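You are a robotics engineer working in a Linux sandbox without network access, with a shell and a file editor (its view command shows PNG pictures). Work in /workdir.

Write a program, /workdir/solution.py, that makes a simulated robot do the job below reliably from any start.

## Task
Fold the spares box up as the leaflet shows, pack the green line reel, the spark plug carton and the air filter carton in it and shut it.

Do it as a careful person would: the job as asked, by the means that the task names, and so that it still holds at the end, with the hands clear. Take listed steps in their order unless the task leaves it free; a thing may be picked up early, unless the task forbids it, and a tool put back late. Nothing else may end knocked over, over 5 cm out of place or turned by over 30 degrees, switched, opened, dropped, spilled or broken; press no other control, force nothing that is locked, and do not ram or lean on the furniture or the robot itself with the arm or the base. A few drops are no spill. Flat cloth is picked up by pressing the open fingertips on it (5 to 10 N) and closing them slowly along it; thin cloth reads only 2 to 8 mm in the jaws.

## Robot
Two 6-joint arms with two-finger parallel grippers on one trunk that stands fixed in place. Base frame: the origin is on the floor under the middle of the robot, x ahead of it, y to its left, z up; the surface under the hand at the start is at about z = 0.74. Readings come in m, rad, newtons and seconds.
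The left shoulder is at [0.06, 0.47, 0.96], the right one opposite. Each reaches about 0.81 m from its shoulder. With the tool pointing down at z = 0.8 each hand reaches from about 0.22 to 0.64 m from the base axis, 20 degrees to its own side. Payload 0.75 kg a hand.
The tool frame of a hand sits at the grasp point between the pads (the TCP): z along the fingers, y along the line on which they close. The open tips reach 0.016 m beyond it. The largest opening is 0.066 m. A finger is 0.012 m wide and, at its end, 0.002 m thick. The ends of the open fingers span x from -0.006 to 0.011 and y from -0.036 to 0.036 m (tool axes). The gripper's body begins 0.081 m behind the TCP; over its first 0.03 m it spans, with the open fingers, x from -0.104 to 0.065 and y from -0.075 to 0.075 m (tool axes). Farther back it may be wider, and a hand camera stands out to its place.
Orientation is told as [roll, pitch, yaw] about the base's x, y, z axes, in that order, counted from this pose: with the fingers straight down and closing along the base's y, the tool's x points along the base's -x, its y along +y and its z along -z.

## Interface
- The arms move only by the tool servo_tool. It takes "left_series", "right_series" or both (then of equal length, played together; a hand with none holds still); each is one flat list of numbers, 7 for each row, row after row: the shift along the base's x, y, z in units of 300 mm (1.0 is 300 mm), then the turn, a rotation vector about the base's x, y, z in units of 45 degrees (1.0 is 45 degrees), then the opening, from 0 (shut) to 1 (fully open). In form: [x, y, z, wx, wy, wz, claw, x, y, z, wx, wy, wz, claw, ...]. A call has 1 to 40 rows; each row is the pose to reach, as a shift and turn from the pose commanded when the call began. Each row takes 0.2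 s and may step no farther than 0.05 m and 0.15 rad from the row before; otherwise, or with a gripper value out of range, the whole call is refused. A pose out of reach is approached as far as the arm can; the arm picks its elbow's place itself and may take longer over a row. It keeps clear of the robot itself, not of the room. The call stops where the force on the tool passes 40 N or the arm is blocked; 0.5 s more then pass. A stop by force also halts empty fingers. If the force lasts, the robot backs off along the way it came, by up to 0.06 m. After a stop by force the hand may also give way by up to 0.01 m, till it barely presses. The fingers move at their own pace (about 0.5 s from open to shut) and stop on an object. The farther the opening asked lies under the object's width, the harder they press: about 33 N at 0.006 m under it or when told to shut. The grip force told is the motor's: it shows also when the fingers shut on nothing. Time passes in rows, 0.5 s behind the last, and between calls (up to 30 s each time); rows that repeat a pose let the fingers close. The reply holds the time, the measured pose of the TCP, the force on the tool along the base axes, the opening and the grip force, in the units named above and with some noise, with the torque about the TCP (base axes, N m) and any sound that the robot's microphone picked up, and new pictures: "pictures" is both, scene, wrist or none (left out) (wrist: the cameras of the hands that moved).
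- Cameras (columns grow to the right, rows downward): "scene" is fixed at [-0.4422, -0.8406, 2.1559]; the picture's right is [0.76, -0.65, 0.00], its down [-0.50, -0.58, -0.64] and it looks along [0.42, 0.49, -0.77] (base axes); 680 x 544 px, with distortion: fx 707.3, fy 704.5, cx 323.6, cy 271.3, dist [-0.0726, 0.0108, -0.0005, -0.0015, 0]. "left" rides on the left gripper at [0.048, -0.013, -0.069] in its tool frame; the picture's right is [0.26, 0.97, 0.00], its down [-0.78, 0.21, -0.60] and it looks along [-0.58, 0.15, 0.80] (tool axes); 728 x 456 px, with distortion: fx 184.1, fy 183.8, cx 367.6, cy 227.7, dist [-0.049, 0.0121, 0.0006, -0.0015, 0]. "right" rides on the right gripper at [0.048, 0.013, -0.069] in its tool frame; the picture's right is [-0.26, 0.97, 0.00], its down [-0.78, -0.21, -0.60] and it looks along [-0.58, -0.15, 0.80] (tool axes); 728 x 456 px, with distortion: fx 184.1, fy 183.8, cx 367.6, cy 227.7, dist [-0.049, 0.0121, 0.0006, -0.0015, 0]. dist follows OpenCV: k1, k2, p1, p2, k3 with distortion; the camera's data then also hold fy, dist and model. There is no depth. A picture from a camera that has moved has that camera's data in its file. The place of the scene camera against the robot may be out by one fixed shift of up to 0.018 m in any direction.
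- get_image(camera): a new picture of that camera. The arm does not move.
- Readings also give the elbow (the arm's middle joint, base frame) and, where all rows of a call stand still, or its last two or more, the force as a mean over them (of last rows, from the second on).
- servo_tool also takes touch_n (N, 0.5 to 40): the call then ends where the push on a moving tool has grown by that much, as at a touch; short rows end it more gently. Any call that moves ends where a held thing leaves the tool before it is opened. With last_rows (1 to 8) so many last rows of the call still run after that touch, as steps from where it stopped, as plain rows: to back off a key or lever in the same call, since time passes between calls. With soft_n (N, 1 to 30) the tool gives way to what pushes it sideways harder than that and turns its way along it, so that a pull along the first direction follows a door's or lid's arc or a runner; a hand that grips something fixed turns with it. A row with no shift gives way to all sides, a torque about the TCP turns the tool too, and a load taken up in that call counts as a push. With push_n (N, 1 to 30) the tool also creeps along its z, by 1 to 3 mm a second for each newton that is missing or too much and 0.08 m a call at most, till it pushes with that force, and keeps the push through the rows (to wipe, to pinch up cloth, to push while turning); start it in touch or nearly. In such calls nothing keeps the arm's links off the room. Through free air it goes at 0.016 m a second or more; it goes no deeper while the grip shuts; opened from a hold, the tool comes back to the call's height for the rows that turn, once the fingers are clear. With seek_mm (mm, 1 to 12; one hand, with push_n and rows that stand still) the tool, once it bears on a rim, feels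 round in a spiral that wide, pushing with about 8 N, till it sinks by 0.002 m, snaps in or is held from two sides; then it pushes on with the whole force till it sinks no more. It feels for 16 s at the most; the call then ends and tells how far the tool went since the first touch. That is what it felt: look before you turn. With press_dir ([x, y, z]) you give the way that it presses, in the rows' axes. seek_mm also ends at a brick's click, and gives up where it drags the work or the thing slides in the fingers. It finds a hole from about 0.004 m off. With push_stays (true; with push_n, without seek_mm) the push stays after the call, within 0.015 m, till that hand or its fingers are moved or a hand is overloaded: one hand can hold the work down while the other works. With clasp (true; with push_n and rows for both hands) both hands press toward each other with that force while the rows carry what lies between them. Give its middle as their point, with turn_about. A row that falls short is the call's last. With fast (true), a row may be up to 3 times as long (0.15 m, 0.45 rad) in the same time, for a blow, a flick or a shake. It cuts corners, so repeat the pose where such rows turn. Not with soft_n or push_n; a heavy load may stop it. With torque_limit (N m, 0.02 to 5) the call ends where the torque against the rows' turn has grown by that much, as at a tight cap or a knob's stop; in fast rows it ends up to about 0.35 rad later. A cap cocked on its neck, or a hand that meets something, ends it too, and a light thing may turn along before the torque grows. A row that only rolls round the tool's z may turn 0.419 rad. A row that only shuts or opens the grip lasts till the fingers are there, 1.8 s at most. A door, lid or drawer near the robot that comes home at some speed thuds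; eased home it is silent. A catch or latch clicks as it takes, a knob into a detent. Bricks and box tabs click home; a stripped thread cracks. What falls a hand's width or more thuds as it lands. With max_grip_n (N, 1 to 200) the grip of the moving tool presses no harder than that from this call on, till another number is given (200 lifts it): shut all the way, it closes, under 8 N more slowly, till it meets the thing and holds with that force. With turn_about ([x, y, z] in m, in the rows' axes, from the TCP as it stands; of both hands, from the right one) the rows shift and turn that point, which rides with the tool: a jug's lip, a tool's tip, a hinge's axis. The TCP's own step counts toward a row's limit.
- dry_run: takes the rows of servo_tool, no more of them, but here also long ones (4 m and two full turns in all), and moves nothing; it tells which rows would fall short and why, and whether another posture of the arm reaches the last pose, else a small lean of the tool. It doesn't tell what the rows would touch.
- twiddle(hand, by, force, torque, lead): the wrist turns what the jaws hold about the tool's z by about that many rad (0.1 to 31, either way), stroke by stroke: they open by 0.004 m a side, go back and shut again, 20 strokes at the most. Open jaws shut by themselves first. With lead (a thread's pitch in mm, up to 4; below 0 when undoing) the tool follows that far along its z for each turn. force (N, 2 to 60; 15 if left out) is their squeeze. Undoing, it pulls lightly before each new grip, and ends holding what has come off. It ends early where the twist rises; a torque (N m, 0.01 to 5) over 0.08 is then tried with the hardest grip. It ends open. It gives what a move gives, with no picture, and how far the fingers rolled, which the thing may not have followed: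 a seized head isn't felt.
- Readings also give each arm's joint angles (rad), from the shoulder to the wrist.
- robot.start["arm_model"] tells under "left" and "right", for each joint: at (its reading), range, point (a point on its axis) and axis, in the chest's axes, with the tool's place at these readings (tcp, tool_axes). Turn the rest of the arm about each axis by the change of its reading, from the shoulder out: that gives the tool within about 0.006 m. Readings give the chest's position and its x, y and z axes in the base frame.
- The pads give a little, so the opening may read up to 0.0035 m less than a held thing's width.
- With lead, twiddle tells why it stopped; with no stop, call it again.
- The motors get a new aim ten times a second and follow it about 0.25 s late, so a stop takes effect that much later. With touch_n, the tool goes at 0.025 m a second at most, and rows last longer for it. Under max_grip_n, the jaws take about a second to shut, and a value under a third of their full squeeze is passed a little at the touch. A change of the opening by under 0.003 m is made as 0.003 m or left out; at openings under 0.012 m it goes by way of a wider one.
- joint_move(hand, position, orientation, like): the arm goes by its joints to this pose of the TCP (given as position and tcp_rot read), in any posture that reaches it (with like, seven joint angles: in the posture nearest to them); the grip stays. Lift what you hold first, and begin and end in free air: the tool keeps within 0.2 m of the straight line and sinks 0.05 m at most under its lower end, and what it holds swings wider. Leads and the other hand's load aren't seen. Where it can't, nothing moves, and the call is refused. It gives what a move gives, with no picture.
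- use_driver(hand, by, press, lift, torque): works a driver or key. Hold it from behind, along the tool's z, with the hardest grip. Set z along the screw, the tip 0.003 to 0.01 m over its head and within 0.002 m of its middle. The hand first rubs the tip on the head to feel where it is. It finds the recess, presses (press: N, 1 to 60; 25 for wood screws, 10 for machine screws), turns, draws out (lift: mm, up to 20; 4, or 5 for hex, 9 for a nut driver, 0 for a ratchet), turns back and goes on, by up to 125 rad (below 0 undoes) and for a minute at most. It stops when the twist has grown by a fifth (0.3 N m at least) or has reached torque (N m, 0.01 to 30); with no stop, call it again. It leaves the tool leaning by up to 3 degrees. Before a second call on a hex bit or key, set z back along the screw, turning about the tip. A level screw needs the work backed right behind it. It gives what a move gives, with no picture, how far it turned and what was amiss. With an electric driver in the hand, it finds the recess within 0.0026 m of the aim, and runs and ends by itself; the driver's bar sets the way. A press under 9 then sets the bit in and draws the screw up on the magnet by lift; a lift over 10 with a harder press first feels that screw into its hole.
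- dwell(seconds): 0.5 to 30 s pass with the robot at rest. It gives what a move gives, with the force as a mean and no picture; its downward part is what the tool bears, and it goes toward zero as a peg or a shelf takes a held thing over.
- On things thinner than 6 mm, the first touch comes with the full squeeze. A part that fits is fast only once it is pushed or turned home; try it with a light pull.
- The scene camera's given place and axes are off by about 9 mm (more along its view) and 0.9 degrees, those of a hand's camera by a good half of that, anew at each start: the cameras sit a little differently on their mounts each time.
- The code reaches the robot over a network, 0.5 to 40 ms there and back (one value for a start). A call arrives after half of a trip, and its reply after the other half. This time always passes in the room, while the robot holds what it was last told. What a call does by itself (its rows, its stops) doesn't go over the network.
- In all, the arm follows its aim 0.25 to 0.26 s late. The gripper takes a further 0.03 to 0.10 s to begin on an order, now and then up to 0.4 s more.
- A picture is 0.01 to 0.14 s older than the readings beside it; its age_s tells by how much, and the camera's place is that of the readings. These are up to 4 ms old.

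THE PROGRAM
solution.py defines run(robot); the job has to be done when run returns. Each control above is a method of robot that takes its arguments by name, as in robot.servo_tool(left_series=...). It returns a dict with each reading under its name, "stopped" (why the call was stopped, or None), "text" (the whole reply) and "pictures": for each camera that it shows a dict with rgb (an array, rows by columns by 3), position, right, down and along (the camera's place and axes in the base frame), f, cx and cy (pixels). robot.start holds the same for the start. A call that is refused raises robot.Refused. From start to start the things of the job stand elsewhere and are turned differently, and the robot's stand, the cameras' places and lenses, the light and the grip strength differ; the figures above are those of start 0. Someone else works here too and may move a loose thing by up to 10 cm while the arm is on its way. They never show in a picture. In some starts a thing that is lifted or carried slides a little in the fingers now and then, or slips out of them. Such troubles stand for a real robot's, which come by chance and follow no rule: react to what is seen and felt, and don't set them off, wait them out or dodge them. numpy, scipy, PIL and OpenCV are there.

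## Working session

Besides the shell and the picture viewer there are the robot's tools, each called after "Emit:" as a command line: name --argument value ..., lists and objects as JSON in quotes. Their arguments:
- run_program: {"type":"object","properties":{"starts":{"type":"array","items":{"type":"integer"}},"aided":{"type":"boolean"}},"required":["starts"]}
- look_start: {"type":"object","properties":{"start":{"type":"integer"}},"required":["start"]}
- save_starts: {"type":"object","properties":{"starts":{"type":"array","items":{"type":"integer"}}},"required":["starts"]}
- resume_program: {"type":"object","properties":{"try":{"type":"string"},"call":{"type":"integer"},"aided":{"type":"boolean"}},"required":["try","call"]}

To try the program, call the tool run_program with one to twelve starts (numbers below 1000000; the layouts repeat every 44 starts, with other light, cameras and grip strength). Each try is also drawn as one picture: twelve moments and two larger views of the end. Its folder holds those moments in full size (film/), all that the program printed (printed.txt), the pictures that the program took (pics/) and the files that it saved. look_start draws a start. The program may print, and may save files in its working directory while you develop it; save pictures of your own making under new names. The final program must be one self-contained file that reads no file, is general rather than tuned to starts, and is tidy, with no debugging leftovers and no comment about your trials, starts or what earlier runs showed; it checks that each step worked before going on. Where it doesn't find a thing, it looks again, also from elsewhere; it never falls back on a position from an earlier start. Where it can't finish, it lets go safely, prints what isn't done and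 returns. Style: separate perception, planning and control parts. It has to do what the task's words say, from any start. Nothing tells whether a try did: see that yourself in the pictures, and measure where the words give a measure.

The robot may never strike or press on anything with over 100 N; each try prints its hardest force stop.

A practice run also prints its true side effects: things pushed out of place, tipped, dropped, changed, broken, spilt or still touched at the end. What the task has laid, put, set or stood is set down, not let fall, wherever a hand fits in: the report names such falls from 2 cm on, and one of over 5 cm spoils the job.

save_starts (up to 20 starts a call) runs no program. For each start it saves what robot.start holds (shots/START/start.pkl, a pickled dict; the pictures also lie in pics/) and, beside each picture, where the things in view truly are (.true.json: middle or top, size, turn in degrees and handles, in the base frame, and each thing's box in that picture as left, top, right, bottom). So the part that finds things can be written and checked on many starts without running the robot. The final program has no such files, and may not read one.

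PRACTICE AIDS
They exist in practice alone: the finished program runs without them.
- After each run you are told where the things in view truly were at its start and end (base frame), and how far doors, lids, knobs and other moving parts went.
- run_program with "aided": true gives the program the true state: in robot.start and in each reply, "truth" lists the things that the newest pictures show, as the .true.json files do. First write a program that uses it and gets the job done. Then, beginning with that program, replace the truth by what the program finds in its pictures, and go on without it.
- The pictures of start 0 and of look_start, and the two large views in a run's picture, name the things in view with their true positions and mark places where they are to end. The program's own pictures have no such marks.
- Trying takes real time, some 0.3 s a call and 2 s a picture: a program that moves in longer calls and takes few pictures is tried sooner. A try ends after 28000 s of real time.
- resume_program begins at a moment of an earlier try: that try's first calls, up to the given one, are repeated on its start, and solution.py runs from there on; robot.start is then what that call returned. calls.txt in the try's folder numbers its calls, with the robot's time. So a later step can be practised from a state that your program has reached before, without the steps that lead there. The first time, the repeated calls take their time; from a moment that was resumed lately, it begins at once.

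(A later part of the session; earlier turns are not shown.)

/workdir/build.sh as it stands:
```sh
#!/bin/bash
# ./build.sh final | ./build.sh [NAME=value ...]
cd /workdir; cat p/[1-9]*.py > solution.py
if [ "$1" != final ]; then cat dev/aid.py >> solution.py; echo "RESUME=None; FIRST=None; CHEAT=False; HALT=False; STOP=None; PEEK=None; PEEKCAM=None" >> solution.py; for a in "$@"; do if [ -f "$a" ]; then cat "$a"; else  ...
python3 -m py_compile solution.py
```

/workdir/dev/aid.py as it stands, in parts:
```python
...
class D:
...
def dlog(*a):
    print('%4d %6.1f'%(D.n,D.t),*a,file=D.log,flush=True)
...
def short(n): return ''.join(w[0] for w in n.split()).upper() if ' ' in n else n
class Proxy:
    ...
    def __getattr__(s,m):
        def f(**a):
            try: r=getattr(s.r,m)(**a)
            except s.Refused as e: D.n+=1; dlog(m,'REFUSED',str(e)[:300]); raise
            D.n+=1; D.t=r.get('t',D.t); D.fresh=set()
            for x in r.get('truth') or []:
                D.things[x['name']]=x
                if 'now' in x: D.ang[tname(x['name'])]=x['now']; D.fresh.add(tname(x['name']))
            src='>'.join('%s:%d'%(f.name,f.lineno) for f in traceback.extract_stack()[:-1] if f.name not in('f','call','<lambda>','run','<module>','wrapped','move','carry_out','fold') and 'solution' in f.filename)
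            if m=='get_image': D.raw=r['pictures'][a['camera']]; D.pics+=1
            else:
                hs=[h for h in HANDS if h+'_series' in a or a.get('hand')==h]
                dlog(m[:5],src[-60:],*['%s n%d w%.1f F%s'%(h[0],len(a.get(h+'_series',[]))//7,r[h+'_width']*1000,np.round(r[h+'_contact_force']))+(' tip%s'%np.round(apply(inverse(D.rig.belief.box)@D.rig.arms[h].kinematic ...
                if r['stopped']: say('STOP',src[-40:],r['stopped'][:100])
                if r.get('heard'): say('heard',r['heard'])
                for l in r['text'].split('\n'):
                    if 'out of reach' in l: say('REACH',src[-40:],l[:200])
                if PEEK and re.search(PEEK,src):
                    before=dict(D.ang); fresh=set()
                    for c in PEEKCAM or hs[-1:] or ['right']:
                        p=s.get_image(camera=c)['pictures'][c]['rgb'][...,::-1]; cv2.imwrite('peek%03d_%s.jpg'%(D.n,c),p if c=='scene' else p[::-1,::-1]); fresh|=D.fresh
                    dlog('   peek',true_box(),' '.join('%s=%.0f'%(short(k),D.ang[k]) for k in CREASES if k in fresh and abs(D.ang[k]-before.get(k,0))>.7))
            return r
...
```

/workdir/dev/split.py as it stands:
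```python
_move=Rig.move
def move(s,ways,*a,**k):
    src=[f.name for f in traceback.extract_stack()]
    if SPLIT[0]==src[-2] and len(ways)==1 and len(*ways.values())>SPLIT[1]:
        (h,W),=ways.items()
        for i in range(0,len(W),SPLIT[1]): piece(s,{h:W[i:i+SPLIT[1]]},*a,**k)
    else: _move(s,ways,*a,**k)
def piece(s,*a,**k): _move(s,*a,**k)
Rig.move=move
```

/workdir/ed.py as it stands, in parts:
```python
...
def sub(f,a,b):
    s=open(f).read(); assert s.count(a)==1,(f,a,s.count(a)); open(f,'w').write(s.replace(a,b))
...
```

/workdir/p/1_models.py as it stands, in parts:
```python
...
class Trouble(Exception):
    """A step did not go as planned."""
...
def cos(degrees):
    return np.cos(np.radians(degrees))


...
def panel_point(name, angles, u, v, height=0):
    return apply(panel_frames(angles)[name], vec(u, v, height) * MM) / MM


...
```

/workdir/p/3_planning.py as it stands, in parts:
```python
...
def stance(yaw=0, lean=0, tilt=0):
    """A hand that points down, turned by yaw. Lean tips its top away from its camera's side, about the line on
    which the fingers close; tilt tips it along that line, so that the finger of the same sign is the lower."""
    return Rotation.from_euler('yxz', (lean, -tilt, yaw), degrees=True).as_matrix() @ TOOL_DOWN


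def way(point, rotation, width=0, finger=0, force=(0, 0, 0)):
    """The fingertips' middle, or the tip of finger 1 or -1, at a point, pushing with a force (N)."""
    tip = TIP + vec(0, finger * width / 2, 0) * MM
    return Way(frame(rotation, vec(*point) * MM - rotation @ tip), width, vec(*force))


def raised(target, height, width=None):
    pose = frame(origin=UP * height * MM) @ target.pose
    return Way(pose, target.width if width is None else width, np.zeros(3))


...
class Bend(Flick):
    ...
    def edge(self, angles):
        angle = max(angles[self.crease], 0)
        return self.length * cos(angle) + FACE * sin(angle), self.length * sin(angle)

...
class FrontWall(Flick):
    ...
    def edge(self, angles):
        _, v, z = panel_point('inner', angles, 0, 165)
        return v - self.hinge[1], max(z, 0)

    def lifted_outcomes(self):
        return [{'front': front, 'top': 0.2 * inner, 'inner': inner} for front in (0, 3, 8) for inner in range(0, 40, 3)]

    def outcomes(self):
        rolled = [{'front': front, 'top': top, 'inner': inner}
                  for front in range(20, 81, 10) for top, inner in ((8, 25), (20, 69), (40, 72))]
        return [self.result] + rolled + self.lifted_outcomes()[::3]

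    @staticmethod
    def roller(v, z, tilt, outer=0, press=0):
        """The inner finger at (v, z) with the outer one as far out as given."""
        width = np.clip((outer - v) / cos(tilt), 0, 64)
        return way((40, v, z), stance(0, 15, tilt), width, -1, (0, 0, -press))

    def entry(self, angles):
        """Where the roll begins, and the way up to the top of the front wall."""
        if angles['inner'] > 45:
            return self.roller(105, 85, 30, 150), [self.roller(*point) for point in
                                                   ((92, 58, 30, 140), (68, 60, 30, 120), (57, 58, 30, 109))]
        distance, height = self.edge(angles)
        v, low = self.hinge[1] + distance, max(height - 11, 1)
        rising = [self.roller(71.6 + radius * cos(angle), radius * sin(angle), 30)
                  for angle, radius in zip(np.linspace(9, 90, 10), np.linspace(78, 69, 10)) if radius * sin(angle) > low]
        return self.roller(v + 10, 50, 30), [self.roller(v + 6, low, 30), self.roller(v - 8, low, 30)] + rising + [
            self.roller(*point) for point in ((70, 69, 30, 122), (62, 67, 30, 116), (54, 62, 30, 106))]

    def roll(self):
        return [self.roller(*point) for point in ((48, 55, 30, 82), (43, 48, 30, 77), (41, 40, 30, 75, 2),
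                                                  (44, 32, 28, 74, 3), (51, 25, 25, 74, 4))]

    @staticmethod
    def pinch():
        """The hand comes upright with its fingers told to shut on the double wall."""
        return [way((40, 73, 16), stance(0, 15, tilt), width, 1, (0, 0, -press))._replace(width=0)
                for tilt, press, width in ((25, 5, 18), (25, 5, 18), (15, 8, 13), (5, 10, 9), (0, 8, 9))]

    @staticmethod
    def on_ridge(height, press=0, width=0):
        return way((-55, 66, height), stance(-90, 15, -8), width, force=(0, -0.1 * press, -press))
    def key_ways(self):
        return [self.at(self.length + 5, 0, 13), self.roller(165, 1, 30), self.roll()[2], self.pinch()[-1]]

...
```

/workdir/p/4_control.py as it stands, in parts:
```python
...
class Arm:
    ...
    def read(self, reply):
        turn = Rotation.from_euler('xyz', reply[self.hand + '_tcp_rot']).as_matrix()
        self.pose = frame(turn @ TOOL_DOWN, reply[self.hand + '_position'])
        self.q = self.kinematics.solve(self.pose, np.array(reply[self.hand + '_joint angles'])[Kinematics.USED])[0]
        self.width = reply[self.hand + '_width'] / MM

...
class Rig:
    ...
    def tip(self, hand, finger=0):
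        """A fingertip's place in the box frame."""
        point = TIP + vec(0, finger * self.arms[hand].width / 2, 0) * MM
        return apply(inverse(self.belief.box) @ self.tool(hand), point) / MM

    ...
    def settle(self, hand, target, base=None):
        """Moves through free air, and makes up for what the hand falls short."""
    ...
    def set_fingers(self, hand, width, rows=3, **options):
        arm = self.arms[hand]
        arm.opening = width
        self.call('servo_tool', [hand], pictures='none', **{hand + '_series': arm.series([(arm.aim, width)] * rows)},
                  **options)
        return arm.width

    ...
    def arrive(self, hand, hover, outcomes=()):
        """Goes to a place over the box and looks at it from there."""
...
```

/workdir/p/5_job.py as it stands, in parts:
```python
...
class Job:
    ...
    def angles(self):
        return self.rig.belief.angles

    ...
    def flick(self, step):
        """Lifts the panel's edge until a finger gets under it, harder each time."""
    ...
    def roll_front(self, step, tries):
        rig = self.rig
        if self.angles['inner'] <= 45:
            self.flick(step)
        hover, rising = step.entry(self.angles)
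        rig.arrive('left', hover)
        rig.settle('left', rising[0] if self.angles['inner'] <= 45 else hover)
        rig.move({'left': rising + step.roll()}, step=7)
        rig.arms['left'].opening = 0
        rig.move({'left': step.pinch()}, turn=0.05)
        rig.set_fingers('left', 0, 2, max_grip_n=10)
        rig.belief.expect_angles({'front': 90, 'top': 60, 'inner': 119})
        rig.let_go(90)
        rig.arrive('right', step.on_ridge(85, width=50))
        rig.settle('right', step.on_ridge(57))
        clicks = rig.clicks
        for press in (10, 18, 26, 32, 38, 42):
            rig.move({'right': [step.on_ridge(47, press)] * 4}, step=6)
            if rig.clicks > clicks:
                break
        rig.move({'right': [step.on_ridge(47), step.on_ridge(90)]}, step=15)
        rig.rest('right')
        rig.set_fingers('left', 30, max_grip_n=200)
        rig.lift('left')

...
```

View /workdir/v/a.png

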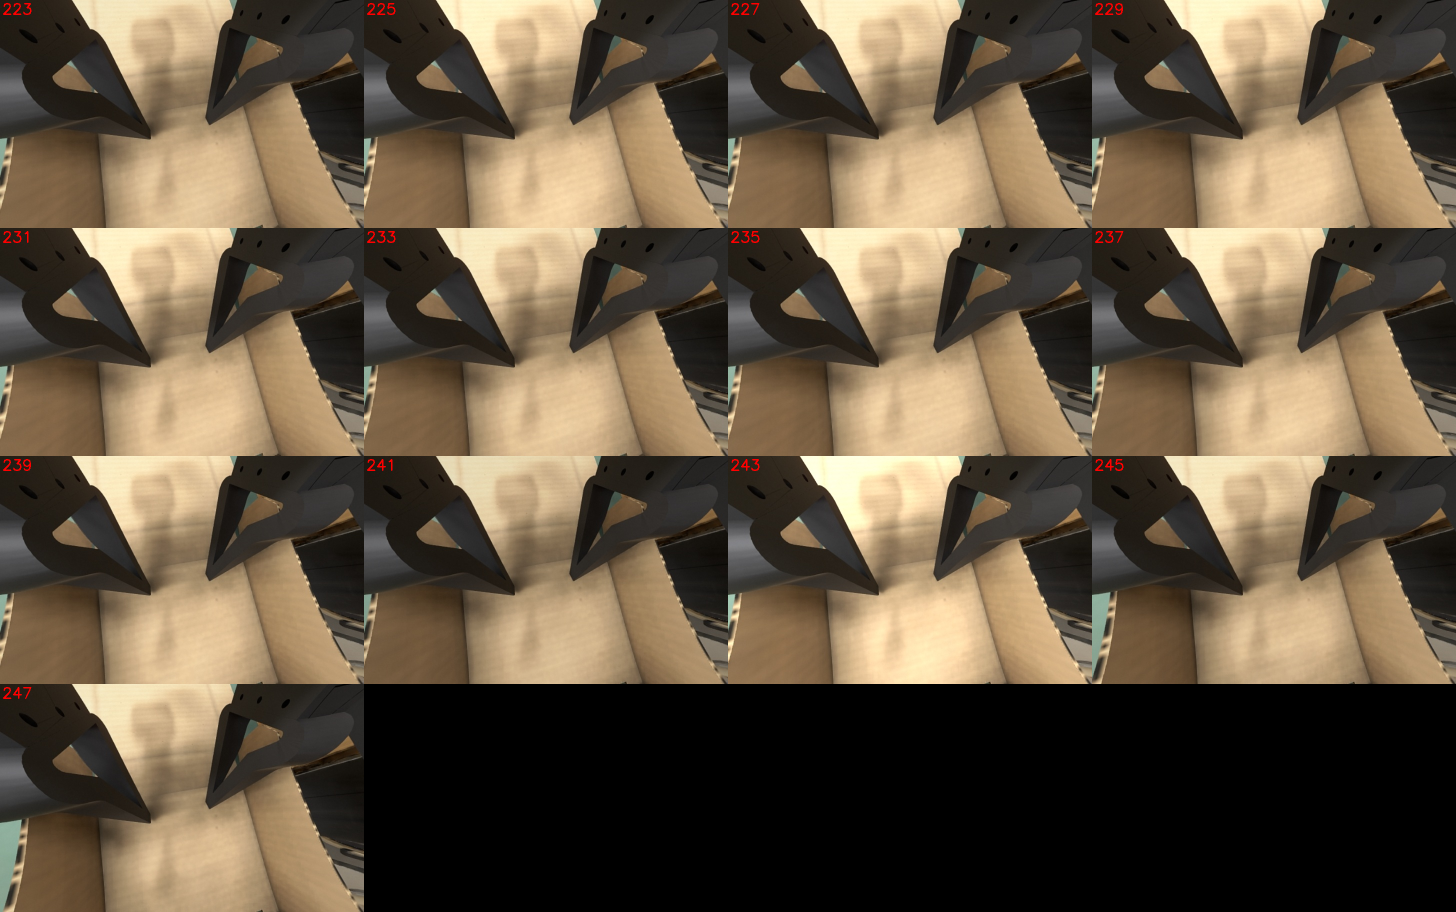

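```bash
cd /workdir && cat ed.py && python3 - <<'EOF'
from ed import *
sub(A,"""            D.n+=1; D.t=r.get('t',D.t); D.fresh=set()
""","""            D.n+=1; D.t=r.get('t',D.t); D.fresh=set(); was=dict(D.ang)
""")
sub(A,"""for h in hs],r.get('heard') or '')""","""for h in hs],r.get('heard') or '',' '.join('%s=%.0f'%(short(k),v) for k,v in D.ang.items() if abs(v-was.get(k,0))>.7))""")
sub(A,"""dlog(m[:5],src[-60:],""","""dlog(m[:5],src[-36:],""")
s=open(P).read()
a=s.index("    @staticmethod\n    def roller(");b=s.index("    def roll(self):")
s=s[:a]+'''    @staticmethod
    def roller(v, z, tilt, outer=0, press=0):
        """The inner finger at (v, z) with the outer one as far out as given."""
        width = np.clip((outer - v) / cos(tilt), 0, 64)
        return way((40, v, z), stance(0, 15, tilt), width, -1, (0, 0, -press))

    def on_inner(self, front, inner, off=0):
        """Close to the inner wall's crease, where a push raises the front wall rather than bending that crease."""
        _, v, z = panel_point('inner', {'front': front, 'top': 3 + front / 12, 'inner': inner}, 0, 141, -2.4 - off)
        return self.roller(v, z, 30, v + np.interp(front, (40, 70), (0, 52)))

    def entry(self, angles):
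        """From above the table to behind the inner wall."""
        _, v, z = panel_point('inner', angles, 0, 165)
        if angles['front'] + angles['top'] + angles['inner'] > 65:
            behind = self.on_inner(angles['front'], angles['inner'], 10)
            return [raised(behind, 45), behind]
        return [self.roller(v + 10, z + 30, 30), self.roller(v + 5, max(z - 20, 3), 30), self.roller(v - 14, max(z - 20, 3), 30)]

    def rise(self, angles):
        return [self.on_inner(front, max(angles['inner'], 55)) for front in np.linspace(angles['front'], 90, 9)]

'''+s[b:]
s=s.replace("self.roller(165, 1, 30)","self.roller(165, 3, 30)")
open(P,'w').write(s)
sub(J,"""        if self.angles['inner'] <= 45:
            self.flick(step)
        hover, rising = step.entry(self.angles)
        rig.arrive('left', hover)
        rig.settle('left', rising[0] if self.angles['inner'] <= 45 else hover)
        rig.move({'left': rising + step.roll()}, step=7)
""","""        if step.edge(self.angles)[1] < 15:
            self.flick(step)
        rig.arrive('left', step.entry(self.angles)[0])
        _, behind, *under = step.entry(self.angles)
        rig.settle('left', behind)
        rig.move({'left': under + step.rise(self.angles) + step.roll()}, step=7)
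""")
EOF
./build.sh CHEAT=True HALT=True "RESUME='068_start8'" "STOP='back ear'" dev/split.py "SPLIT=('roll_front',2)" "PEEK='piece'" "PEEKCAM=['left']"
```

```text
P='p/3_planning.py'; C='p/4_control.py'; J='p/5_job.py'; M='p/1_models.py'; V='p/2_perception.py'; A='dev/aid.py'
def sub(f,a,b):
    s=open(f).read(); assert s.count(a)==1,(f,a,s.count(a)); open(f,'w').write(s.replace(a,b))
def span(f,a,b,new):
    s=open(f).read(); i=s.index(a); j=s.index(b,i+1); open(f,'w').write(s[:i]+new+s[j:])
```

Emit:
resume_program --try "068_start8" --call 200 --aided true

```text
start 8: the program ran to its end; ended at 399 s after 79 calls; force stops 0; side effects: none; picture: runs/070_start8/film.png
truly, at the start (base frame, m): spares box middle [0.425, -0.163, 0.741], turned -169.0 degrees; green line reel middle [0.348, 0.196, 0.749], turned -109.0 degrees; spares box inside top [0.425, -0.165, 0.743], turned -169.0 degrees; spark plug carton middle [0.446, 0.175, 0.749], turned -116.0 degrees; air filter carton middle [0.539, 0.202, 0.748], turned -74.0 degrees; spares box inner wall middle [0.397, -0.02, 0.741], turned to 0.0 degrees (shut 90.0, open 0.0); spares box right side middle [0.323, -0.183, 0.741], turned to 0.0 degrees (shut 90.0, open 0.0); spares box right front ear middle [0.304, -0.088, 0.741], turned to -0.0 degrees (shut 90.0, open 0.0); spares box wall top middle [0.402, -0.045, 0.741], turned to -0.0 degrees (shut 90.0, open 0.0); spares box front wall middle [0.407, -0.071, 0.741], turned to -0.0 degrees (shut 90.0, open 0.0); spares box right back ear middle [0.341, -0.275, 0.741], turned to 0.0 degrees (shut 90.0, open 0.0); spares box left front ear middle [0.509, -0.048, 0.741], turned to -0.0 degrees (shut 90.0, open 0.0); spares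 box back wall middle [0.443, -0.256, 0.741], turned to -0.0 degrees (shut 90.0, open 0.0); spares box left side middle [0.527, -0.143, 0.741], turned to 0.0 degrees (shut 90.0, open 0.0); spares box right lid wing middle [0.369, -0.364, 0.741], turned to 0.0 degrees (shut 90.0, open 0.0); spares box left back ear middle [0.545, -0.235, 0.741], turned to 0.0 degrees (shut 90.0, open 0.0)
truly, at the end (base frame, m): spares box middle [0.374, -0.005, 0.742], turned 180.0 degrees; green line reel middle [0.314, 0.248, 0.749], turned -109.0 degrees; spares box inside top [0.374, -0.006, 0.743], turned 180.0 degrees; spark plug carton middle [0.38, 0.345, 0.749], turned -116.0 degrees; air filter carton middle [0.399, 0.257, 0.748], turned -75.0 degrees; spares box wall top middle [0.375, 0.064, 0.787], turned to 87.7 degrees (shut 90.0, open 0.0); spares box front wall middle [0.375, 0.067, 0.764], turned to 89.3 degrees (shut 90.0, open 0.0); spares box lid middle [0.373, -0.188, 0.741], turned to 0.0 degrees (shut 90.0, open 0.0); spares box lid flap middle [0.372, -0.272, 0.742], turned to 0.0 degrees (shut 90.0, open 0.0); spares box inner wall middle [0.375, 0.06, 0.765], turned to 91.4 degrees (shut 90.0, open 0.0); spares box right front ear middle [0.321, 0.064, 0.764], turned to 89.6 degrees (shut 90.0, open 0.0); spares box right lid wing middle [0.279, -0.19, 0.742], turned to 0.1 degrees (shut 90.0, open 0.0); spares box left lid wing middle [0.467, -0.191, 0.742], turned to 0.1 degrees (shut 90.0, open 0.0); spares box right back ear middle [0.287, -0.097, 0.764], turned to -10.3 degrees (shut 90.0, open 0.0); spares box left back ear middle [0.457, -0.099, 0.764], turned to -3.3 degrees (shut 90.0, open 0.0); spares box back wall middle [0.374, -0.099, 0.742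], turned to -0.0 degrees (shut 90.0, open 0.0)
truly, parts that move: spares box inner wall turns from 90 (shut) to 0 (open) degrees: 0 at the start, 0 to 122.4 on the way, 91.4 at the end; spares box right side turns from 90 (shut) to 0 (open) degrees: 0 at the start, 0 to 145.6 on the way, 89.2 at the end; spares box right front ear turns from 90 (shut) to 0 (open) degrees: -0 at the start, -26.6 to 151.4 on the way, 89.6 at the end; spares box wall top turns from 90 (shut) to 0 (open) degrees: -0 at the start, -0 to 89.5 on the way, 87.7 at the end; spares box front wall turns from 90 (shut) to 0 (open) degrees: -0 at the start, -0 to 91.3 on the way, 89.3 at the end; spares box right back ear turns from 90 (shut) to 0 (open) degrees: 0 at the start, -26.5 to 0 on the way, -10.3 at the end; spares box left front ear turns from 90 (shut) to 0 (open) degrees: -0 at the start, -17.9 to 149.9 on the way, 89.6 at the end; spares box back wall turns from 90 (shut) to 0 (open) degrees: -0 at the start, -0.6 to 0.1 on the way, -0 at the end
resumed ('folding the front', 0) 322.5 322.6
267 heard click, click
279 front@200 76s 0.374 -0.005 0 inner=91 top=88 NS=89 front=89 FFE=90 FS=89
279 END t=398 pics=28
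```

```bash
cd /workdir && grep -v peek runs/070_start8/dev.txt | tail -48 | cut -c1-170
```

```text
 214  343.8 servo roll_front:1743>flick:1713 l n16 w65.9 F[0. 7. 3.] tip[-1. 87. 57.]  inner=71 top=19 front=4
 215  345.7 servo roll_front:1743>flick:1714 l n7 w65.9 F[ 0.  1. -2.] tip[  0. 133.  70.] r n7 w59.7 F[ 1.  6. 20.] tip[ -2. -49.   4.]  inner=33 top=5 front=1
 216  346.4 servo ll_front:1743>flick:1716>arrive:1457 l n1 w65.9 F[ 1.  0. -3.] tip[  1. 133.  71.]  
 217  346.4 look l (0.374, -0.004, 0.0, 0) err [ 1.9 -2.1  0.8] front 1/1 top 6/5 inner 30/33
 218  348.7 servo roll_front:1744>arrive:1457 l n6 w0.0 F[-4.  1.  1.] tip[ 42. 168.  57.]  
 219  348.7 look l (0.374, -0.004, 0.0, 0) err [ 2.  -2.4  0.8] inner 30/33
 220  349.9 servo roll_front:1746>settle:1398 l n2 w0.0 F[-3.  2.  2.] tip[ 41. 160.   8.]  
 221  350.8 servo roll_front:1746>settle:1404 l n1 w0.0 F[-4.  2.  1.] tip[ 39. 161.   6.]  
 222  352.3 servo roll_front:1747>piece:1950 l n5 w0.0 F[-1.  2. -2.] tip[ 46. 140.  15.]  inner=52 top=11 front=3
 224  353.6 servo roll_front:1747>piece:1950 l n4 w0.0 F[ 1.  1. -3.] tip[ 42. 129.  33.]  inner=54 top=13 front=13
 226  355.4 servo roll_front:1747>piece:1950 l n4 w10.8 F[-1.  4. -3.] tip[ 43. 117.  46.]  inner=59 top=15 front=31
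 228  356.4 servo roll_front:1747>piece:1950 l n2 w55.3 F[-5.  5.  4.] tip[ 42. 109.  51.]  inner=55 top=13 front=60
 230  357.7 servo roll_front:1747>piece:1950 l n4 w60.0 F[-5.  5.  3.] tip[42. 84. 47.]  inner=56 NFE=89 front=84 FFE=88
 232  359.3 servo roll_front:1747>piece:1950 l n5 w39.3 F[-5.  6.  6.] tip[43. 61. 43.]  inner=72 top=21 NFE=100 front=91 FFE=97
 234  360.6 servo roll_front:1747>piece:1950 l n4 w34.8 F[-4.  3.  6.] tip[44. 58. 28.]  inner=104 top=22 NFE=92 FFE=92
 236  361.9 servo roll_front:1747>piece:1950 l n1 w27.6 F[-2.  1.  9.] tip[43. 59. 26.]  inner=112 top=24 NFE=90 front=89 FFE=90 FS=84
 238  362.8 servo roll_front:1749>piece:1950 l n2 w23.8 F[ 8. -8.  5.] tip[43. 61. 25.]  inner=117 top=26 FS=85
 240  365.1 servo roll_front:1749>piece:1950 l n9 w9.7 F[-1.  1. 14.] tip[43. 67. 21.]  inner=122 top=54 NS=87 front=91 FS=87
 242  366.1 servo roll_front:1749>piece:1950 l n2 w8.2 F[-2.  3. 13.] tip[43. 67. 20.]  inner=121 top=58
 244  367.0 servo roll_front:1750>set_fingers:1409 l n2 w8.2 F[-3.  3. 12.] tip[43. 67. 20.]  top=59
 245  369.1 servo roll_front:1752>let_go:1433 r n8 w60.0 F[-0. -1. -2.] tip[ -1. -49.  92.]  
 246  370.9 servo roll_front:1753>arrive:1457 r n6 w50.0 F[-3. -4.  1.] tip[-59.  67.  83.]  
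 247  370.9 look r (0.374, -0.005, 0.0, 0) err [ 2.  -0.6  0.7] front 86/91 FS 84/88
 248  372.3 servo roll_front:1754>settle:1398 r n1 w0.0 F[0. 0. 2.] tip[-57.  67.  55.]  
 249  373.0 servo roll_front:1754>settle:1404 r n1 w0.0 F[ 2.  6. -1.] tip[-55.  65.  54.]  
 250  373.8 servo roll_front:1754>settle:1404 r n1 w0.0 F[ 1.  2. -2.] tip[-57.  65.  53.]  
 251  375.5 servo roll_front:1757>piece:1950 r n6 w0.0 F[-3. -2. 15.] tip[-56.  65.  50.]  inner=119 top=61
 253  376.5 servo roll_front:1757>piece:1950 r n2 w0.0 F[-3. -3. 16.] tip[-56.  65.  50.]  
 255  377.8 servo roll_front:1757>piece:1950 r n4 w0.0 F[-2. -1. 19.] tip[-55.  65.  50.]  
 257  378.8 servo roll_front:1757>piece:1950 r n2 w0.0 F[-2. -2. 20.] tip[-55.  65.  50.]  
 259  380.1 servo roll_front:1757>piece:1950 r n4 w0.0 F[-1.  2. 26.] tip[-56.  65.  51.]  inner=116 top=63
 261  381.0 servo roll_front:1757>piece:1950 r n2 w0.0 F[ 0.  3. 24.] tip[-56.  65.  50.]  inner=115 top=65
 263  382.2 servo roll_front:1757>piece:1950 r n3 w0.0 F[-1.  2. 27.] tip[-56.  64.  49.]  inner=111 top=69
 265  383.1 servo roll_front:1757>piece:1950 r n2 w0.0 F[-1.  3. 27.] tip[-56.  64.  49.]  inner=108 top=72
 267  384.2 servo roll_front:1757>piece:1950 r n3 w0.0 F[ 1. 10. 30.] tip[-56.  64.  49.] click, click inner=94 top=87
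 267  384.2 heard click, click
 269  385.2 servo roll_front:1757>piece:1950 r n2 w0.0 F[ 2.  8. 31.] tip[-56.  63.  47.]  inner=92 top=89
 271  387.3 servo roll_front:1760 r n8 w0.0 F[-0.  1. -3.] tip[-55.  66.  88.]  
 272  392.1 servo roll_front:1761>rest:1451 r n21 w65.9 F[ 4.  2. -0.] tip[ -11. -221.  172.]  
 273  394.0 servo roll_front:1762>set_fingers:1409 l n3 w29.8 F[ 4. -4. -1.] tip[44. 67. 17.]  top=88
 274  395.5 servo roll_front:1763>lift:1441 l n5 w29.8 F[ 0. -0. -2.] tip[36. 75. 64.]  
 275  396.2 joint roll_front:1763>lift:1443>jump:1418 l n0 w29.8 F[ 5. -5. -2.] tip[38. 73. 66.]  
 276  397.9 servo rest:1451 l n6 w65.7 F[ 4. -4. -1.] tip[ -7. 170. 168.]  
 277  398.8 servo rest:1451 r n1 w65.9 F[ 4.  2. -1.] tip[ -13. -221.  171.]  
 279  398.8 look lr (0.374, -0.005, 0.0, 0) err [ 0.5 -1.9  0.5] front 90/89 top 90/88 inner 90/91
 279  398.8 front@200 76s 0.374 -0.005 0 inner=91 top=88 NS=89 front=89 FFE=90 FS=89
 279  398.8 == folding the far back ear 0
 279  398.8 END t=398 pics=28
```

```bash
cd /workdir && python3 - <<'EOF'
from ed import *
sub(J,"""        rig.set_fingers('left', 0, 2, max_grip_n=10)
""","""        if not 6.5 < rig.set_fingers('left', 0, 2, max_grip_n=10) < 12:
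            raise Trouble('the front wall is not pinched double')
""")
sub(J,"""            if rig.clicks > clicks:
                break
""","""            if rig.clicks > clicks or rig.tip('right')[2] < 38:
                break
""")
EOF
./build.sh CHEAT=True HALT=True "RESUME='070_start8'" "STOP='packing'"
```

```text
(no output)
```

Emit:
resume_program --try "070_start8" --call 279 --aided true

```text
start 8: the program ran to its end; ended at 685 s after 150 calls; force stops 1, the hardest at 41 N; side effects: spares box roll is still touched; spares box flap is still touched; picture: runs/071_start8/film.png
truly, at the start (base frame, m): spares box middle [0.425, -0.163, 0.741], turned -169.0 degrees; green line reel middle [0.348, 0.196, 0.749], turned -109.0 degrees; spares box inside top [0.425, -0.165, 0.743], turned -169.0 degrees; spark plug carton middle [0.446, 0.175, 0.749], turned -116.0 degrees; air filter carton middle [0.539, 0.202, 0.748], turned -74.0 degrees; spares box inner wall middle [0.397, -0.02, 0.741], turned to 0.0 degrees (shut 90.0, open 0.0); spares box right side middle [0.323, -0.183, 0.741], turned to 0.0 degrees (shut 90.0, open 0.0); spares box right front ear middle [0.304, -0.088, 0.741], turned to -0.0 degrees (shut 90.0, open 0.0); spares box wall top middle [0.402, -0.045, 0.741], turned to -0.0 degrees (shut 90.0, open 0.0); spares box front wall middle [0.407, -0.071, 0.741], turned to -0.0 degrees (shut 90.0, open 0.0); spares box right back ear middle [0.341, -0.275, 0.741], turned to 0.0 degrees (shut 90.0, open 0.0); spares box left front ear middle [0.509, -0.048, 0.741], turned to -0.0 degrees (shut 90.0, open 0.0); spares box back wall middle [0.443, -0.256, 0.741], turned to -0.0 degrees (shut 90.0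, open 0.0); spares box left side middle [0.527, -0.143, 0.741], turned to 0.0 degrees (shut 90.0, open 0.0); spares box right lid wing middle [0.369, -0.364, 0.741], turned to 0.0 degrees (shut 90.0, open 0.0); spares box left back ear middle [0.545, -0.235, 0.741], turned to 0.0 degrees (shut 90.0, open 0.0)
truly, at the end (base frame, m): spares box middle [0.372, 0.049, 0.741], turned -171.0 degrees; green line reel middle [0.314, 0.248, 0.749], turned -109.0 degrees; spares box inside top [0.372, 0.047, 0.743], turned -171.0 degrees; spark plug carton middle [0.38, 0.345, 0.749], turned -116.0 degrees; air filter carton middle [0.399, 0.257, 0.748], turned -75.0 degrees; spares box wall top middle [0.362, 0.115, 0.787], turned to 87.4 degrees (shut 90.0, open 0.0); spares box lid middle [0.394, -0.095, 0.802], turned to 64.9 degrees (shut 90.0, open 0.0); spares box front wall middle [0.361, 0.119, 0.764], turned to 90.6 degrees (shut 90.0, open 0.0); spares box inner wall middle [0.362, 0.112, 0.764], turned to 91.6 degrees (shut 90.0, open 0.0); spares box back wall middle [0.386, -0.045, 0.741], turned to -0.0 degrees (shut 90.0, open 0.0); spares box left lid wing middle [0.465, -0.069, 0.811], turned to 100.7 degrees (shut 90.0, open 0.0); spares box right lid wing middle [0.319, -0.092, 0.811], turned to 100.8 degrees (shut 90.0, open 0.0); spares box lid flap middle [0.397, -0.11, 0.875], turned to 67.9 degrees (shut 90.0, open 0.0); spares box left back ear middle [0.437, -0.009, 0.763], turned to 92.2 degrees (shut 90.0, open 0.0); spares box right back ear middle [0.327, -0.026, 0.763], turned to 93.5 degrees (shut 90.0, open 0.0); spares box right side middle [0.292, 0.036, 0.764], turned to 91.2 degrees (shut 90.0, open 0.0)
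truly, parts that move: spares box inner wall turns from 90 (shut) to 0 (open) degrees: 0 at the start, 0 to 122.4 on the way, 91.6 at the end; spares box right side turns from 90 (shut) to 0 (open) degrees: 0 at the start, 0 to 91.3 on the way, 91.2 at the end; spares box right front ear turns from 90 (shut) to 0 (open) degrees: -0 at the start, -0 to 99.8 on the way, 90 at the end; spares box wall top turns from 90 (shut) to 0 (open) degrees: -0 at the start, -0 to 89.5 on the way, 87.4 at the end; spares box front wall turns from 90 (shut) to 0 (open) degrees: -0 at the start, -0 to 91.3 on the way, 90.6 at the end; spares box right back ear turns from 90 (shut) to 0 (open) degrees: 0 at the start, -10.3 to 160.4 on the way, 93.5 at the end; spares box left front ear turns from 90 (shut) to 0 (open) degrees: -0 at the start, -0 to 97 on the way, 90 at the end; spares box back wall turns from 90 (shut) to 0 (open) degrees: -0 at the start, -0.6 to 0.1 on the way, -0 at the end
resumed ('folding the far back ear', 0) 398.8 398.8
298 far back ear@279 38s 0.376 -0.006 0 FBE=92
318 near back ear@298 41s 0.376 -0.009 0 NBE=94
333 drag to 0.365 0.040 6 err [ 5. -4.  1.]
361 far wing@318 72s 0.370 0.041 5 FW=101
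389 near wing@361 53s 0.369 0.044 6 NW=101
413 flap@389 43s 0.367 0.044 7 flap=63
429 STOP raise_back:1779 stopped in row 30 (right hand): the force on the tool passed its limit at 41 N (the readings are fro
429 TROUBLE folding the back 0 stopped in row 30 (right hand): the force on the tool passed its limit at 41 N (the readings are from after the stop); the commanded pose is now the measured one fold:1687>raise_back:1779>move:1381>call:1344
429 back@413 35s 0.372 0.049 9 lid=65 flap=68
429 END t=684 pics=29
```

```bash
cd /workdir && cat runs/071_start8/dev.txt | cut -c1-160 | grep -v "arrive\|rest:\|settle" | sed -n '1,200p' | awk 'NR<12 || NR>38'; cat x/ops2.py | sed -n '/def back_up/,$p'
```

```text
 279  398.8 == folding the far back ear 0
 281  403.2 look l (0.374, -0.005, 0.0, 0) err [ 0.2 -1.8  0.6] FS 85/89 FFE 87/90
 282  404.5 servo press:1424 l n3 w39.7 F[-0. -1.  2.] tip[-25.  15.  13.]  
 283  405.6 servo press:1425 l n3 w39.3 F[-3.  5.  8.] tip[-25.  11.   7.]  
 284  407.1 servo press:1428 l n5 w39.5 F[ 3. -2. 10.] tip[-24.  11.   6.]  
 285  408.6 servo press:1428 l n5 w39.5 F[ 4. -5. 19.] tip[-25.  10.   6.]  
 287  411.8 look r (0.376, -0.007, 0.0, 0) err [-2.2 -1.7  1.1] FFE 85/90
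 290  414.9 servo swing_ear:1732>set_fingers:1409 r n3 w2.1 F[-6. -6.  3.] tip[  77. -109.   30.]  FBE=7
 291  421.8 servo swing_ear:1735 r n31 w3.0 F[-3. -2.  2.] tip[ 67. -24.  31.]  FBE=159
 292  426.3 dwell swing_ear:1736>dwell:1347  
 293  430.3 servo swing_ear:1738 r n16 w25.1 F[-0. -0. -2.] tip[ 40. -65.  84.]  FS=92 FBE=92
 335  503.7 look l (0.37, 0.038, 6.0, 0) err [-0.  -2.3  1.4] NBE 96/94
 336  505.2 servo press:1424 l n3 w59.9 F[-4.  6.  2.] tip[ -24. -152.   12.]  
 337  506.3 servo press:1425 l n3 w59.9 F[-4.  6.  4.] tip[ -24. -153.    5.]  
 338  507.9 servo press:1428 l n5 w59.9 F[ 4. -6. 12.] tip[ -25. -154.    6.]  
 339  509.4 servo press:1428 l n5 w59.9 F[ 6. -9. 20.] tip[ -24. -154.    6.]  
 341  512.7 look r (0.37, 0.037, 6.0, 0) err [-1.6 -1.   1.4] NBE 96/94
 345  516.7 servo bend:1720>flick:1708 r n4 w65.2 F[-4. -3.  8.] tip[  87. -180.    8.]  
 346  519.6 servo bend:1720>flick:1710 l n12 w60.4 F[-5. -7. 14.] tip[ -22. -152.    5.] r n12 w65.9 F[13.  0. -1.] tip[  82. -182.    9.]  FW=1
 347  522.8 servo bend:1720>flick:1713 r n13 w65.9 F[13. -0.  1.] tip[  65. -182.   40.]  FW=56
 348  524.7 servo bend:1720>flick:1714 l n7 w60.6 F[ 5. -9. 14.] tip[ -25. -150.    6.] r n7 w65.9 F[ 6.  4. -2.] tip[  82. -181.   70.]  FW=24
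 350  525.4 look r (0.371, 0.04, 6.0, 0) err [-2.8 -1.   0.6] FW 23/24 NBE 96/94
 354  533.2 servo bend:1723 l n22 w60.4 F[  2. -10.  14.] tip[ -23. -151.    5.] r n22 w30.0 F[-0.  0.  5.] tip[  34. -178.   11.]  FW=170
 355  538.7 dwell bend:1724>dwell:1347  FW=172
 356  540.9 servo bend:1725 r n8 w65.9 F[ 1.  0. -3.] tip[  54. -180.   85.]  FW=101
 361  551.4 look lr (0.37, 0.041, 5.0, 0) err [-0.  -0.9  1. ] FFE 85/90 FW 101/101
 361  551.4 far wing@318 72s 0.370 0.041 5 FW=101
 361  551.4 == folding the near wing 0
 363  557.4 look l (0.37, 0.041, 5.0, 0) err [-0.8 -1.5  1. ] NBE 96/94
 364  558.7 servo press:1424 l n3 w46.9 F[-5.  6.  2.] tip[  15. -152.   13.]  
 365  559.8 servo press:1425 l n3 w46.9 F[-5.  6.  5.] tip[  15. -154.    5.]  
 366  561.4 servo press:1428 l n5 w46.9 F[ 1. -3. 13.] tip[  16. -154.    5.]  
 367  562.9 servo press:1428 l n5 w46.7 F[ 4. -5. 21.] tip[  16. -154.    6.]  
 369  566.6 look r (0.37, 0.04, 5.0, 0) err [0.6 2.4 0.8] FFE 85/90 NBE 96/94
 373  570.5 servo bend:1720>flick:1708 r n4 w65.9 F[-10. -14.  25.] tip[ -89. -180.    6.]  
 374  573.1 servo bend:1720>flick:1710 l n10 w46.2 F[12. -4. 21.] tip[  15. -157.    5.] r n10 w66.1 F[-17.  -5.   0.] tip[ -82. -180.    8.]  NW=1
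 375  576.2 servo bend:1720>flick:1713 r n13 w65.9 F[-0.  0. -2.] tip[ -40. -187.   44.]  NW=10
 376  578.2 servo bend:1720>flick:1714 l n7 w47.7 F[ 4. -6. 14.] tip[  13. -157.    5.] r n7 w65.9 F[ 1. -0. -3.] tip[ -82. -179.   70.]  
 378  578.9 look r (0.37, 0.041, 5.0, 0) err [-0.4  2.1  1.1] FFE 85/90 NBE 96/94 NW 14/10
 382  587.1 servo bend:1723 l n24 w48.3 F[ 6. -4. 16.] tip[  15. -154.    6.] r n24 w29.8 F[-3.  1.  5.] tip[ -35. -178.   10.]  NW=172
 383  592.6 dwell bend:1724>dwell:1347  
 384  594.8 servo bend:1725 r n8 w65.5 F[-1. -1. -3.] tip[ -54. -180.   82.]  NW=101
 389  605.3 look lr (0.369, 0.044, 6.0, 0) err [-0.2 -1.8  0.9] top 91/88 FFE 85/90 NBE 97/94 NW 99/101
 389  605.3 near wing@361 53s 0.369 0.044 6 NW=101
 389  605.3 == folding the flap 0
 391  611.4 look l (0.369, 0.044, 6.0, 0) err [-1.  -1.8  0.9] top 91/88 NBE 97/94
 392  612.7 servo press:1424 l n3 w61.2 F[-3.  6.  2.] tip[   1. -134.   14.]  
 393  613.8 servo press:1425 l n3 w61.2 F[-4.  5.  5.] tip[   1. -137.    5.]  
 394  615.3 servo press:1428 l n5 w61.2 F[ 2. -3. 13.] tip[   2. -137.    5.]  
 395  616.8 servo press:1428 l n5 w61.2 F[ 4. -5. 25.] tip[   2. -137.    5.]  
 397  618.1 look r (0.369, 0.043, 6.0, 0) err [-0.6 -0.1  1. ] top 91/88 NBE 97/94
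 399  620.6 servo bend:1720>flick:1708 r n4 w65.7 F[-6. -4. 14.] tip[   2. -258.    7.]  
 400  623.1 servo bend:1720>flick:1710 l n10 w61.0 F[ 2.  6. 16.] tip[   2. -138.    6.] r n10 w65.9 F[  1. -15.  -1.] tip[   3. -252.    8.]  
 401  626.3 servo bend:1720>flick:1713 r n13 w65.5 F[-1. -0. -1.] tip[  -7. -205.   48.]  flap=42
 402  628.2 servo bend:1720>flick:1714 l n7 w61.0 F[ 1. -4. 22.] tip[   1. -137.    4.] r n7 w65.5 F[-0. -1. -3.] tip[  -1. -255.   70.]  flap=41
 404  628.9 look r (0.368, 0.043, 7.0, 0) err [-1.2  0.4  0.6] top 91/88 flap 42/41 NBE 97/94
 406  633.9 servo bend:1723 l n15 w60.8 F[ 2. -3. 14.] tip[   2. -137.    6.] r n15 w46.5 F[-1. -5.  0.] tip[  -0. -218.   29.]  flap=110
 407  639.4 dwell bend:1724>dwell:1347  
 408  641.1 servo bend:1725 r n6 w65.7 F[ 0. -0. -3.] tip[   1. -242.   86.]  flap=63
 413  648.9 look lr (0.367, 0.044, 7.0, 0) err [-0.3 -1.4  0.7] top 92/88 flap 63/63 FFE 86/90 NBE 97/94
 413  648.9 flap@389 43s 0.367 0.044 7 flap=63
 413  648.9 == folding the back 0
 415  655.1 look l (0.367, 0.044, 7.0, 0) err [-0.5 -1.6  0.8] top 92/88 FFE 86/90 NFE 86/90 NBE 98/94
 416  656.5 servo press:1424 l n3 w49.2 F[1. 0. 3.] tip[ 2. 66. 62.]  
 417  657.7 servo press:1425 l n3 w49.2 F[1. 1. 3.] tip[-1. 67. 50.]  
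 418  659.2 servo press:1428 l n5 w48.8 F[2. 2. 7.] tip[-1. 66. 50.]  
 419  660.7 servo press:1428 l n5 w48.8 F[ 2.  2. 14.] tip[-1. 66. 49.]  
 421  662.6 look r (0.367, 0.043, 7.0, 0) err [-0.2  1.   0.6] top 92/88 FFE 86/90 NFE 86/90
 424  666.0 servo raise_back:1772>set_fingers:1409 r n3 w2.1 F[2. 3. 4.] tip[   0. -254.   14.]  
 425  669.9 servo raise_back:1774 r n17 w2.1 F[-3. -8.  1.] tip[   2. -189.  124.]  lid=45 flap=70
 426  672.4 dwell raise_back:1775>dwell:1347  
 427  675.2 servo raise_back:1776 r n11 w23.9 F[-0.  0. -3.] tip[  -0. -235.  119.]  lid=20 flap=63
 428  678.1 servo raise_back:1778 r n12 w0.0 F[1. 1. 2.] tip[  -1. -270.   54.]  
 429  684.7 servo raise_back:1779 r n30 w0.0 F[-1. -2.  0.] tip[  18. -128.   34.]  front=91 lid=65 flap=68
 429  684.7 STOP raise_back:1779 stopped in row 30 (right hand): the force on the tool passed its limit at 41 N (the readings are fro
 429  684.7 TROUBLE folding the back 0 stopped in row 30 (right hand): the force on the tool passed its limit at 41 N (the readings are from after the stop); th
 429  684.7 back@413 35s 0.372 0.049 9 lid=65 flap=68
 429  684.7 END t=684 pics=29
def back_up(g,h='right'):
    P=lambda *a,**k: lid_point(g,*a,**k)
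    def B(b,r,lean,F=0,Fr=0):
        a=np.radians(b); T,w=g.P(apply(panel_frames({'back':b})['back'],vec(0,-71.6-r,-2.5)*MM)*1000,tilt(rpy(0,0,0),(0,-1),lean),0)
        T[:3,3]+=give(g,h,g.box[:3,:3]@vec(0,F*np.sin(a)+Fr*np.cos(a),F*np.cos(a)-Fr*np.sin(a))); return T,w
    b,l=g.ang['back'],g.ang['lid']; g.go(**{h:[P(b,l,160,35,-20),P(b,l,155,45,20)]},free=True)
    g.go(right=[P(0,22,120,45,14),P(0,35,115,45,6),P(0,50,110,45),P(8,58,100,48)],step=.015,pics='wrist'); g.show(h); g.angles()
    g.go(right=[P(12,63,60,48),P(12,66,25,48)],step=.012,pics='wrist'); g.show(h); g.angles()
    g.go(right=[P(14,66,3,48),B(14,43,48,0,3)],step=.006,pics='wrist'); g.show(h); g.angles()
    for bs in((22,30,38,46),(54,62,70),(78,86,92)):
        g.go(right=[B(b,41,48-max(0,b-40)*.25,1+b/20,4*(1-b/90)) for b in bs],step=.008,pics='wrist'); g.show(h); g.angles()
    g.r.dwell(seconds=4); g.go(right=[B(b,38,40) for b in(80,65,50,40)]+[(g.P((0,-140,45),tilt(rpy(0,0,0),(0,-1),40),0))],step=.012,pics='wrist'); g.angles('set')

def lid_up(g,h='right'):
    P=lambda *a,**k: lid_point(g,*a,**k); fl=g.ang['flap']
    def Q(l,off=0,F=0,d=8,lean=42):
        M=panel_frames({'lid':l,'flap':fl})['flap']; T,w=g.P(apply(M,vec(0,-249.5-d,-1.35-off)*MM)*1000,tilt(rpy(0,0,0),(0,-1),lean),0)
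        T[:3,3]+=give(g,h,g.box[:3,:3]@M[:3,2]*F); return T,w
    def B(b,r,lean,F=0,Fr=0):
        a=np.radians(b); T,w=g.P(apply(panel_frames({'back':b})['back'],vec(0,-71.6-r,-2.5)*MM)*1000,tilt(rpy(0,0,0),(0,-1),lean),0)
        T[:3,3]+=give(g,h,g.box[:3,:3]@vec(0,F*np.sin(a)+Fr*np.cos(a),F*np.cos(a)-Fr*np.sin(a))); return T,w
    R=tilt(rpy(0,0,0),(0,-1),42); g.go(right=[g.P((0,-275,70),R,30)],free=True); g.calib(h); g.settle(h,*g.P((0,-275,7),R,0))
    g.go(right=[Q(0),Q(0,F=3)]+[Q(l,F=3) for l in range(4,25,5)],step=.008,pics='wrist'); g.show(h); g.angles()
    g.go(right=[Q(l,F=2,lean=45) for l in range(29,50,5)]+[P(0,50,125,45),P(8,58,100,48)],step=.012,pics='wrist'); g.show(h); g.angles()
    g.go(right=[P(12,63,60,48),P(12,66,25,48)],step=.012)
    g.go(right=[P(14,66,3,48),B(14,43,48,0,3)],step=.006,pics='wrist'); g.show(h); g.angles()
    g.go(right=[B(b,41,48-max(0,b-40)*.25,1+b/20,4*(1-b/90)) for b in(22,30,38,46,54,62,70,78,86,92)],step=.008,pics='wrist'); g.show(h); g.angles()
    g.r.dwell(seconds=4); g.go(right=[B(b,38,40) for b in(80,65,50,40)]+[(g.P((0,-140,45),tilt(rpy(0,0,0),(0,-1),40),0))],step=.012,pics='wrist'); g.angles('set')
def lid_grip(g,h='right',top=58):
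    fl=g.ang['flap']
    def Q(l,w=0,d=14,rel=0,fl=fl):
        M=panel_frames({'lid':l,'flap':fl})['flap']; return g.P(apply(M,vec(0,-249.5-d,0)*MM)*1000,tilt(rpy(0,0,0),(0,1),l+fl-90),w)
    g.go(right=[Q(0,40,85)],free=True); g.calib(h); g.settle(h,*Q(0,22)); g.arm[h].opening=0; g.go(right=[(None,0)]*3,max_grip_n=200)
    g.go(right=[Q(l,fl=fl-l*.25) for l in np.linspace(0,top,13)[1:]],step=.015,pics='wrist'); g.show(h); g.angles('top'); g.r.dwell(seconds=2)
    g.go(right=[Q(l) for l in(48,38,28)]+[Q(28,24)]*2+[Q(28,24,60)],step=.02,pics='wrist'); g.angles('set')
```

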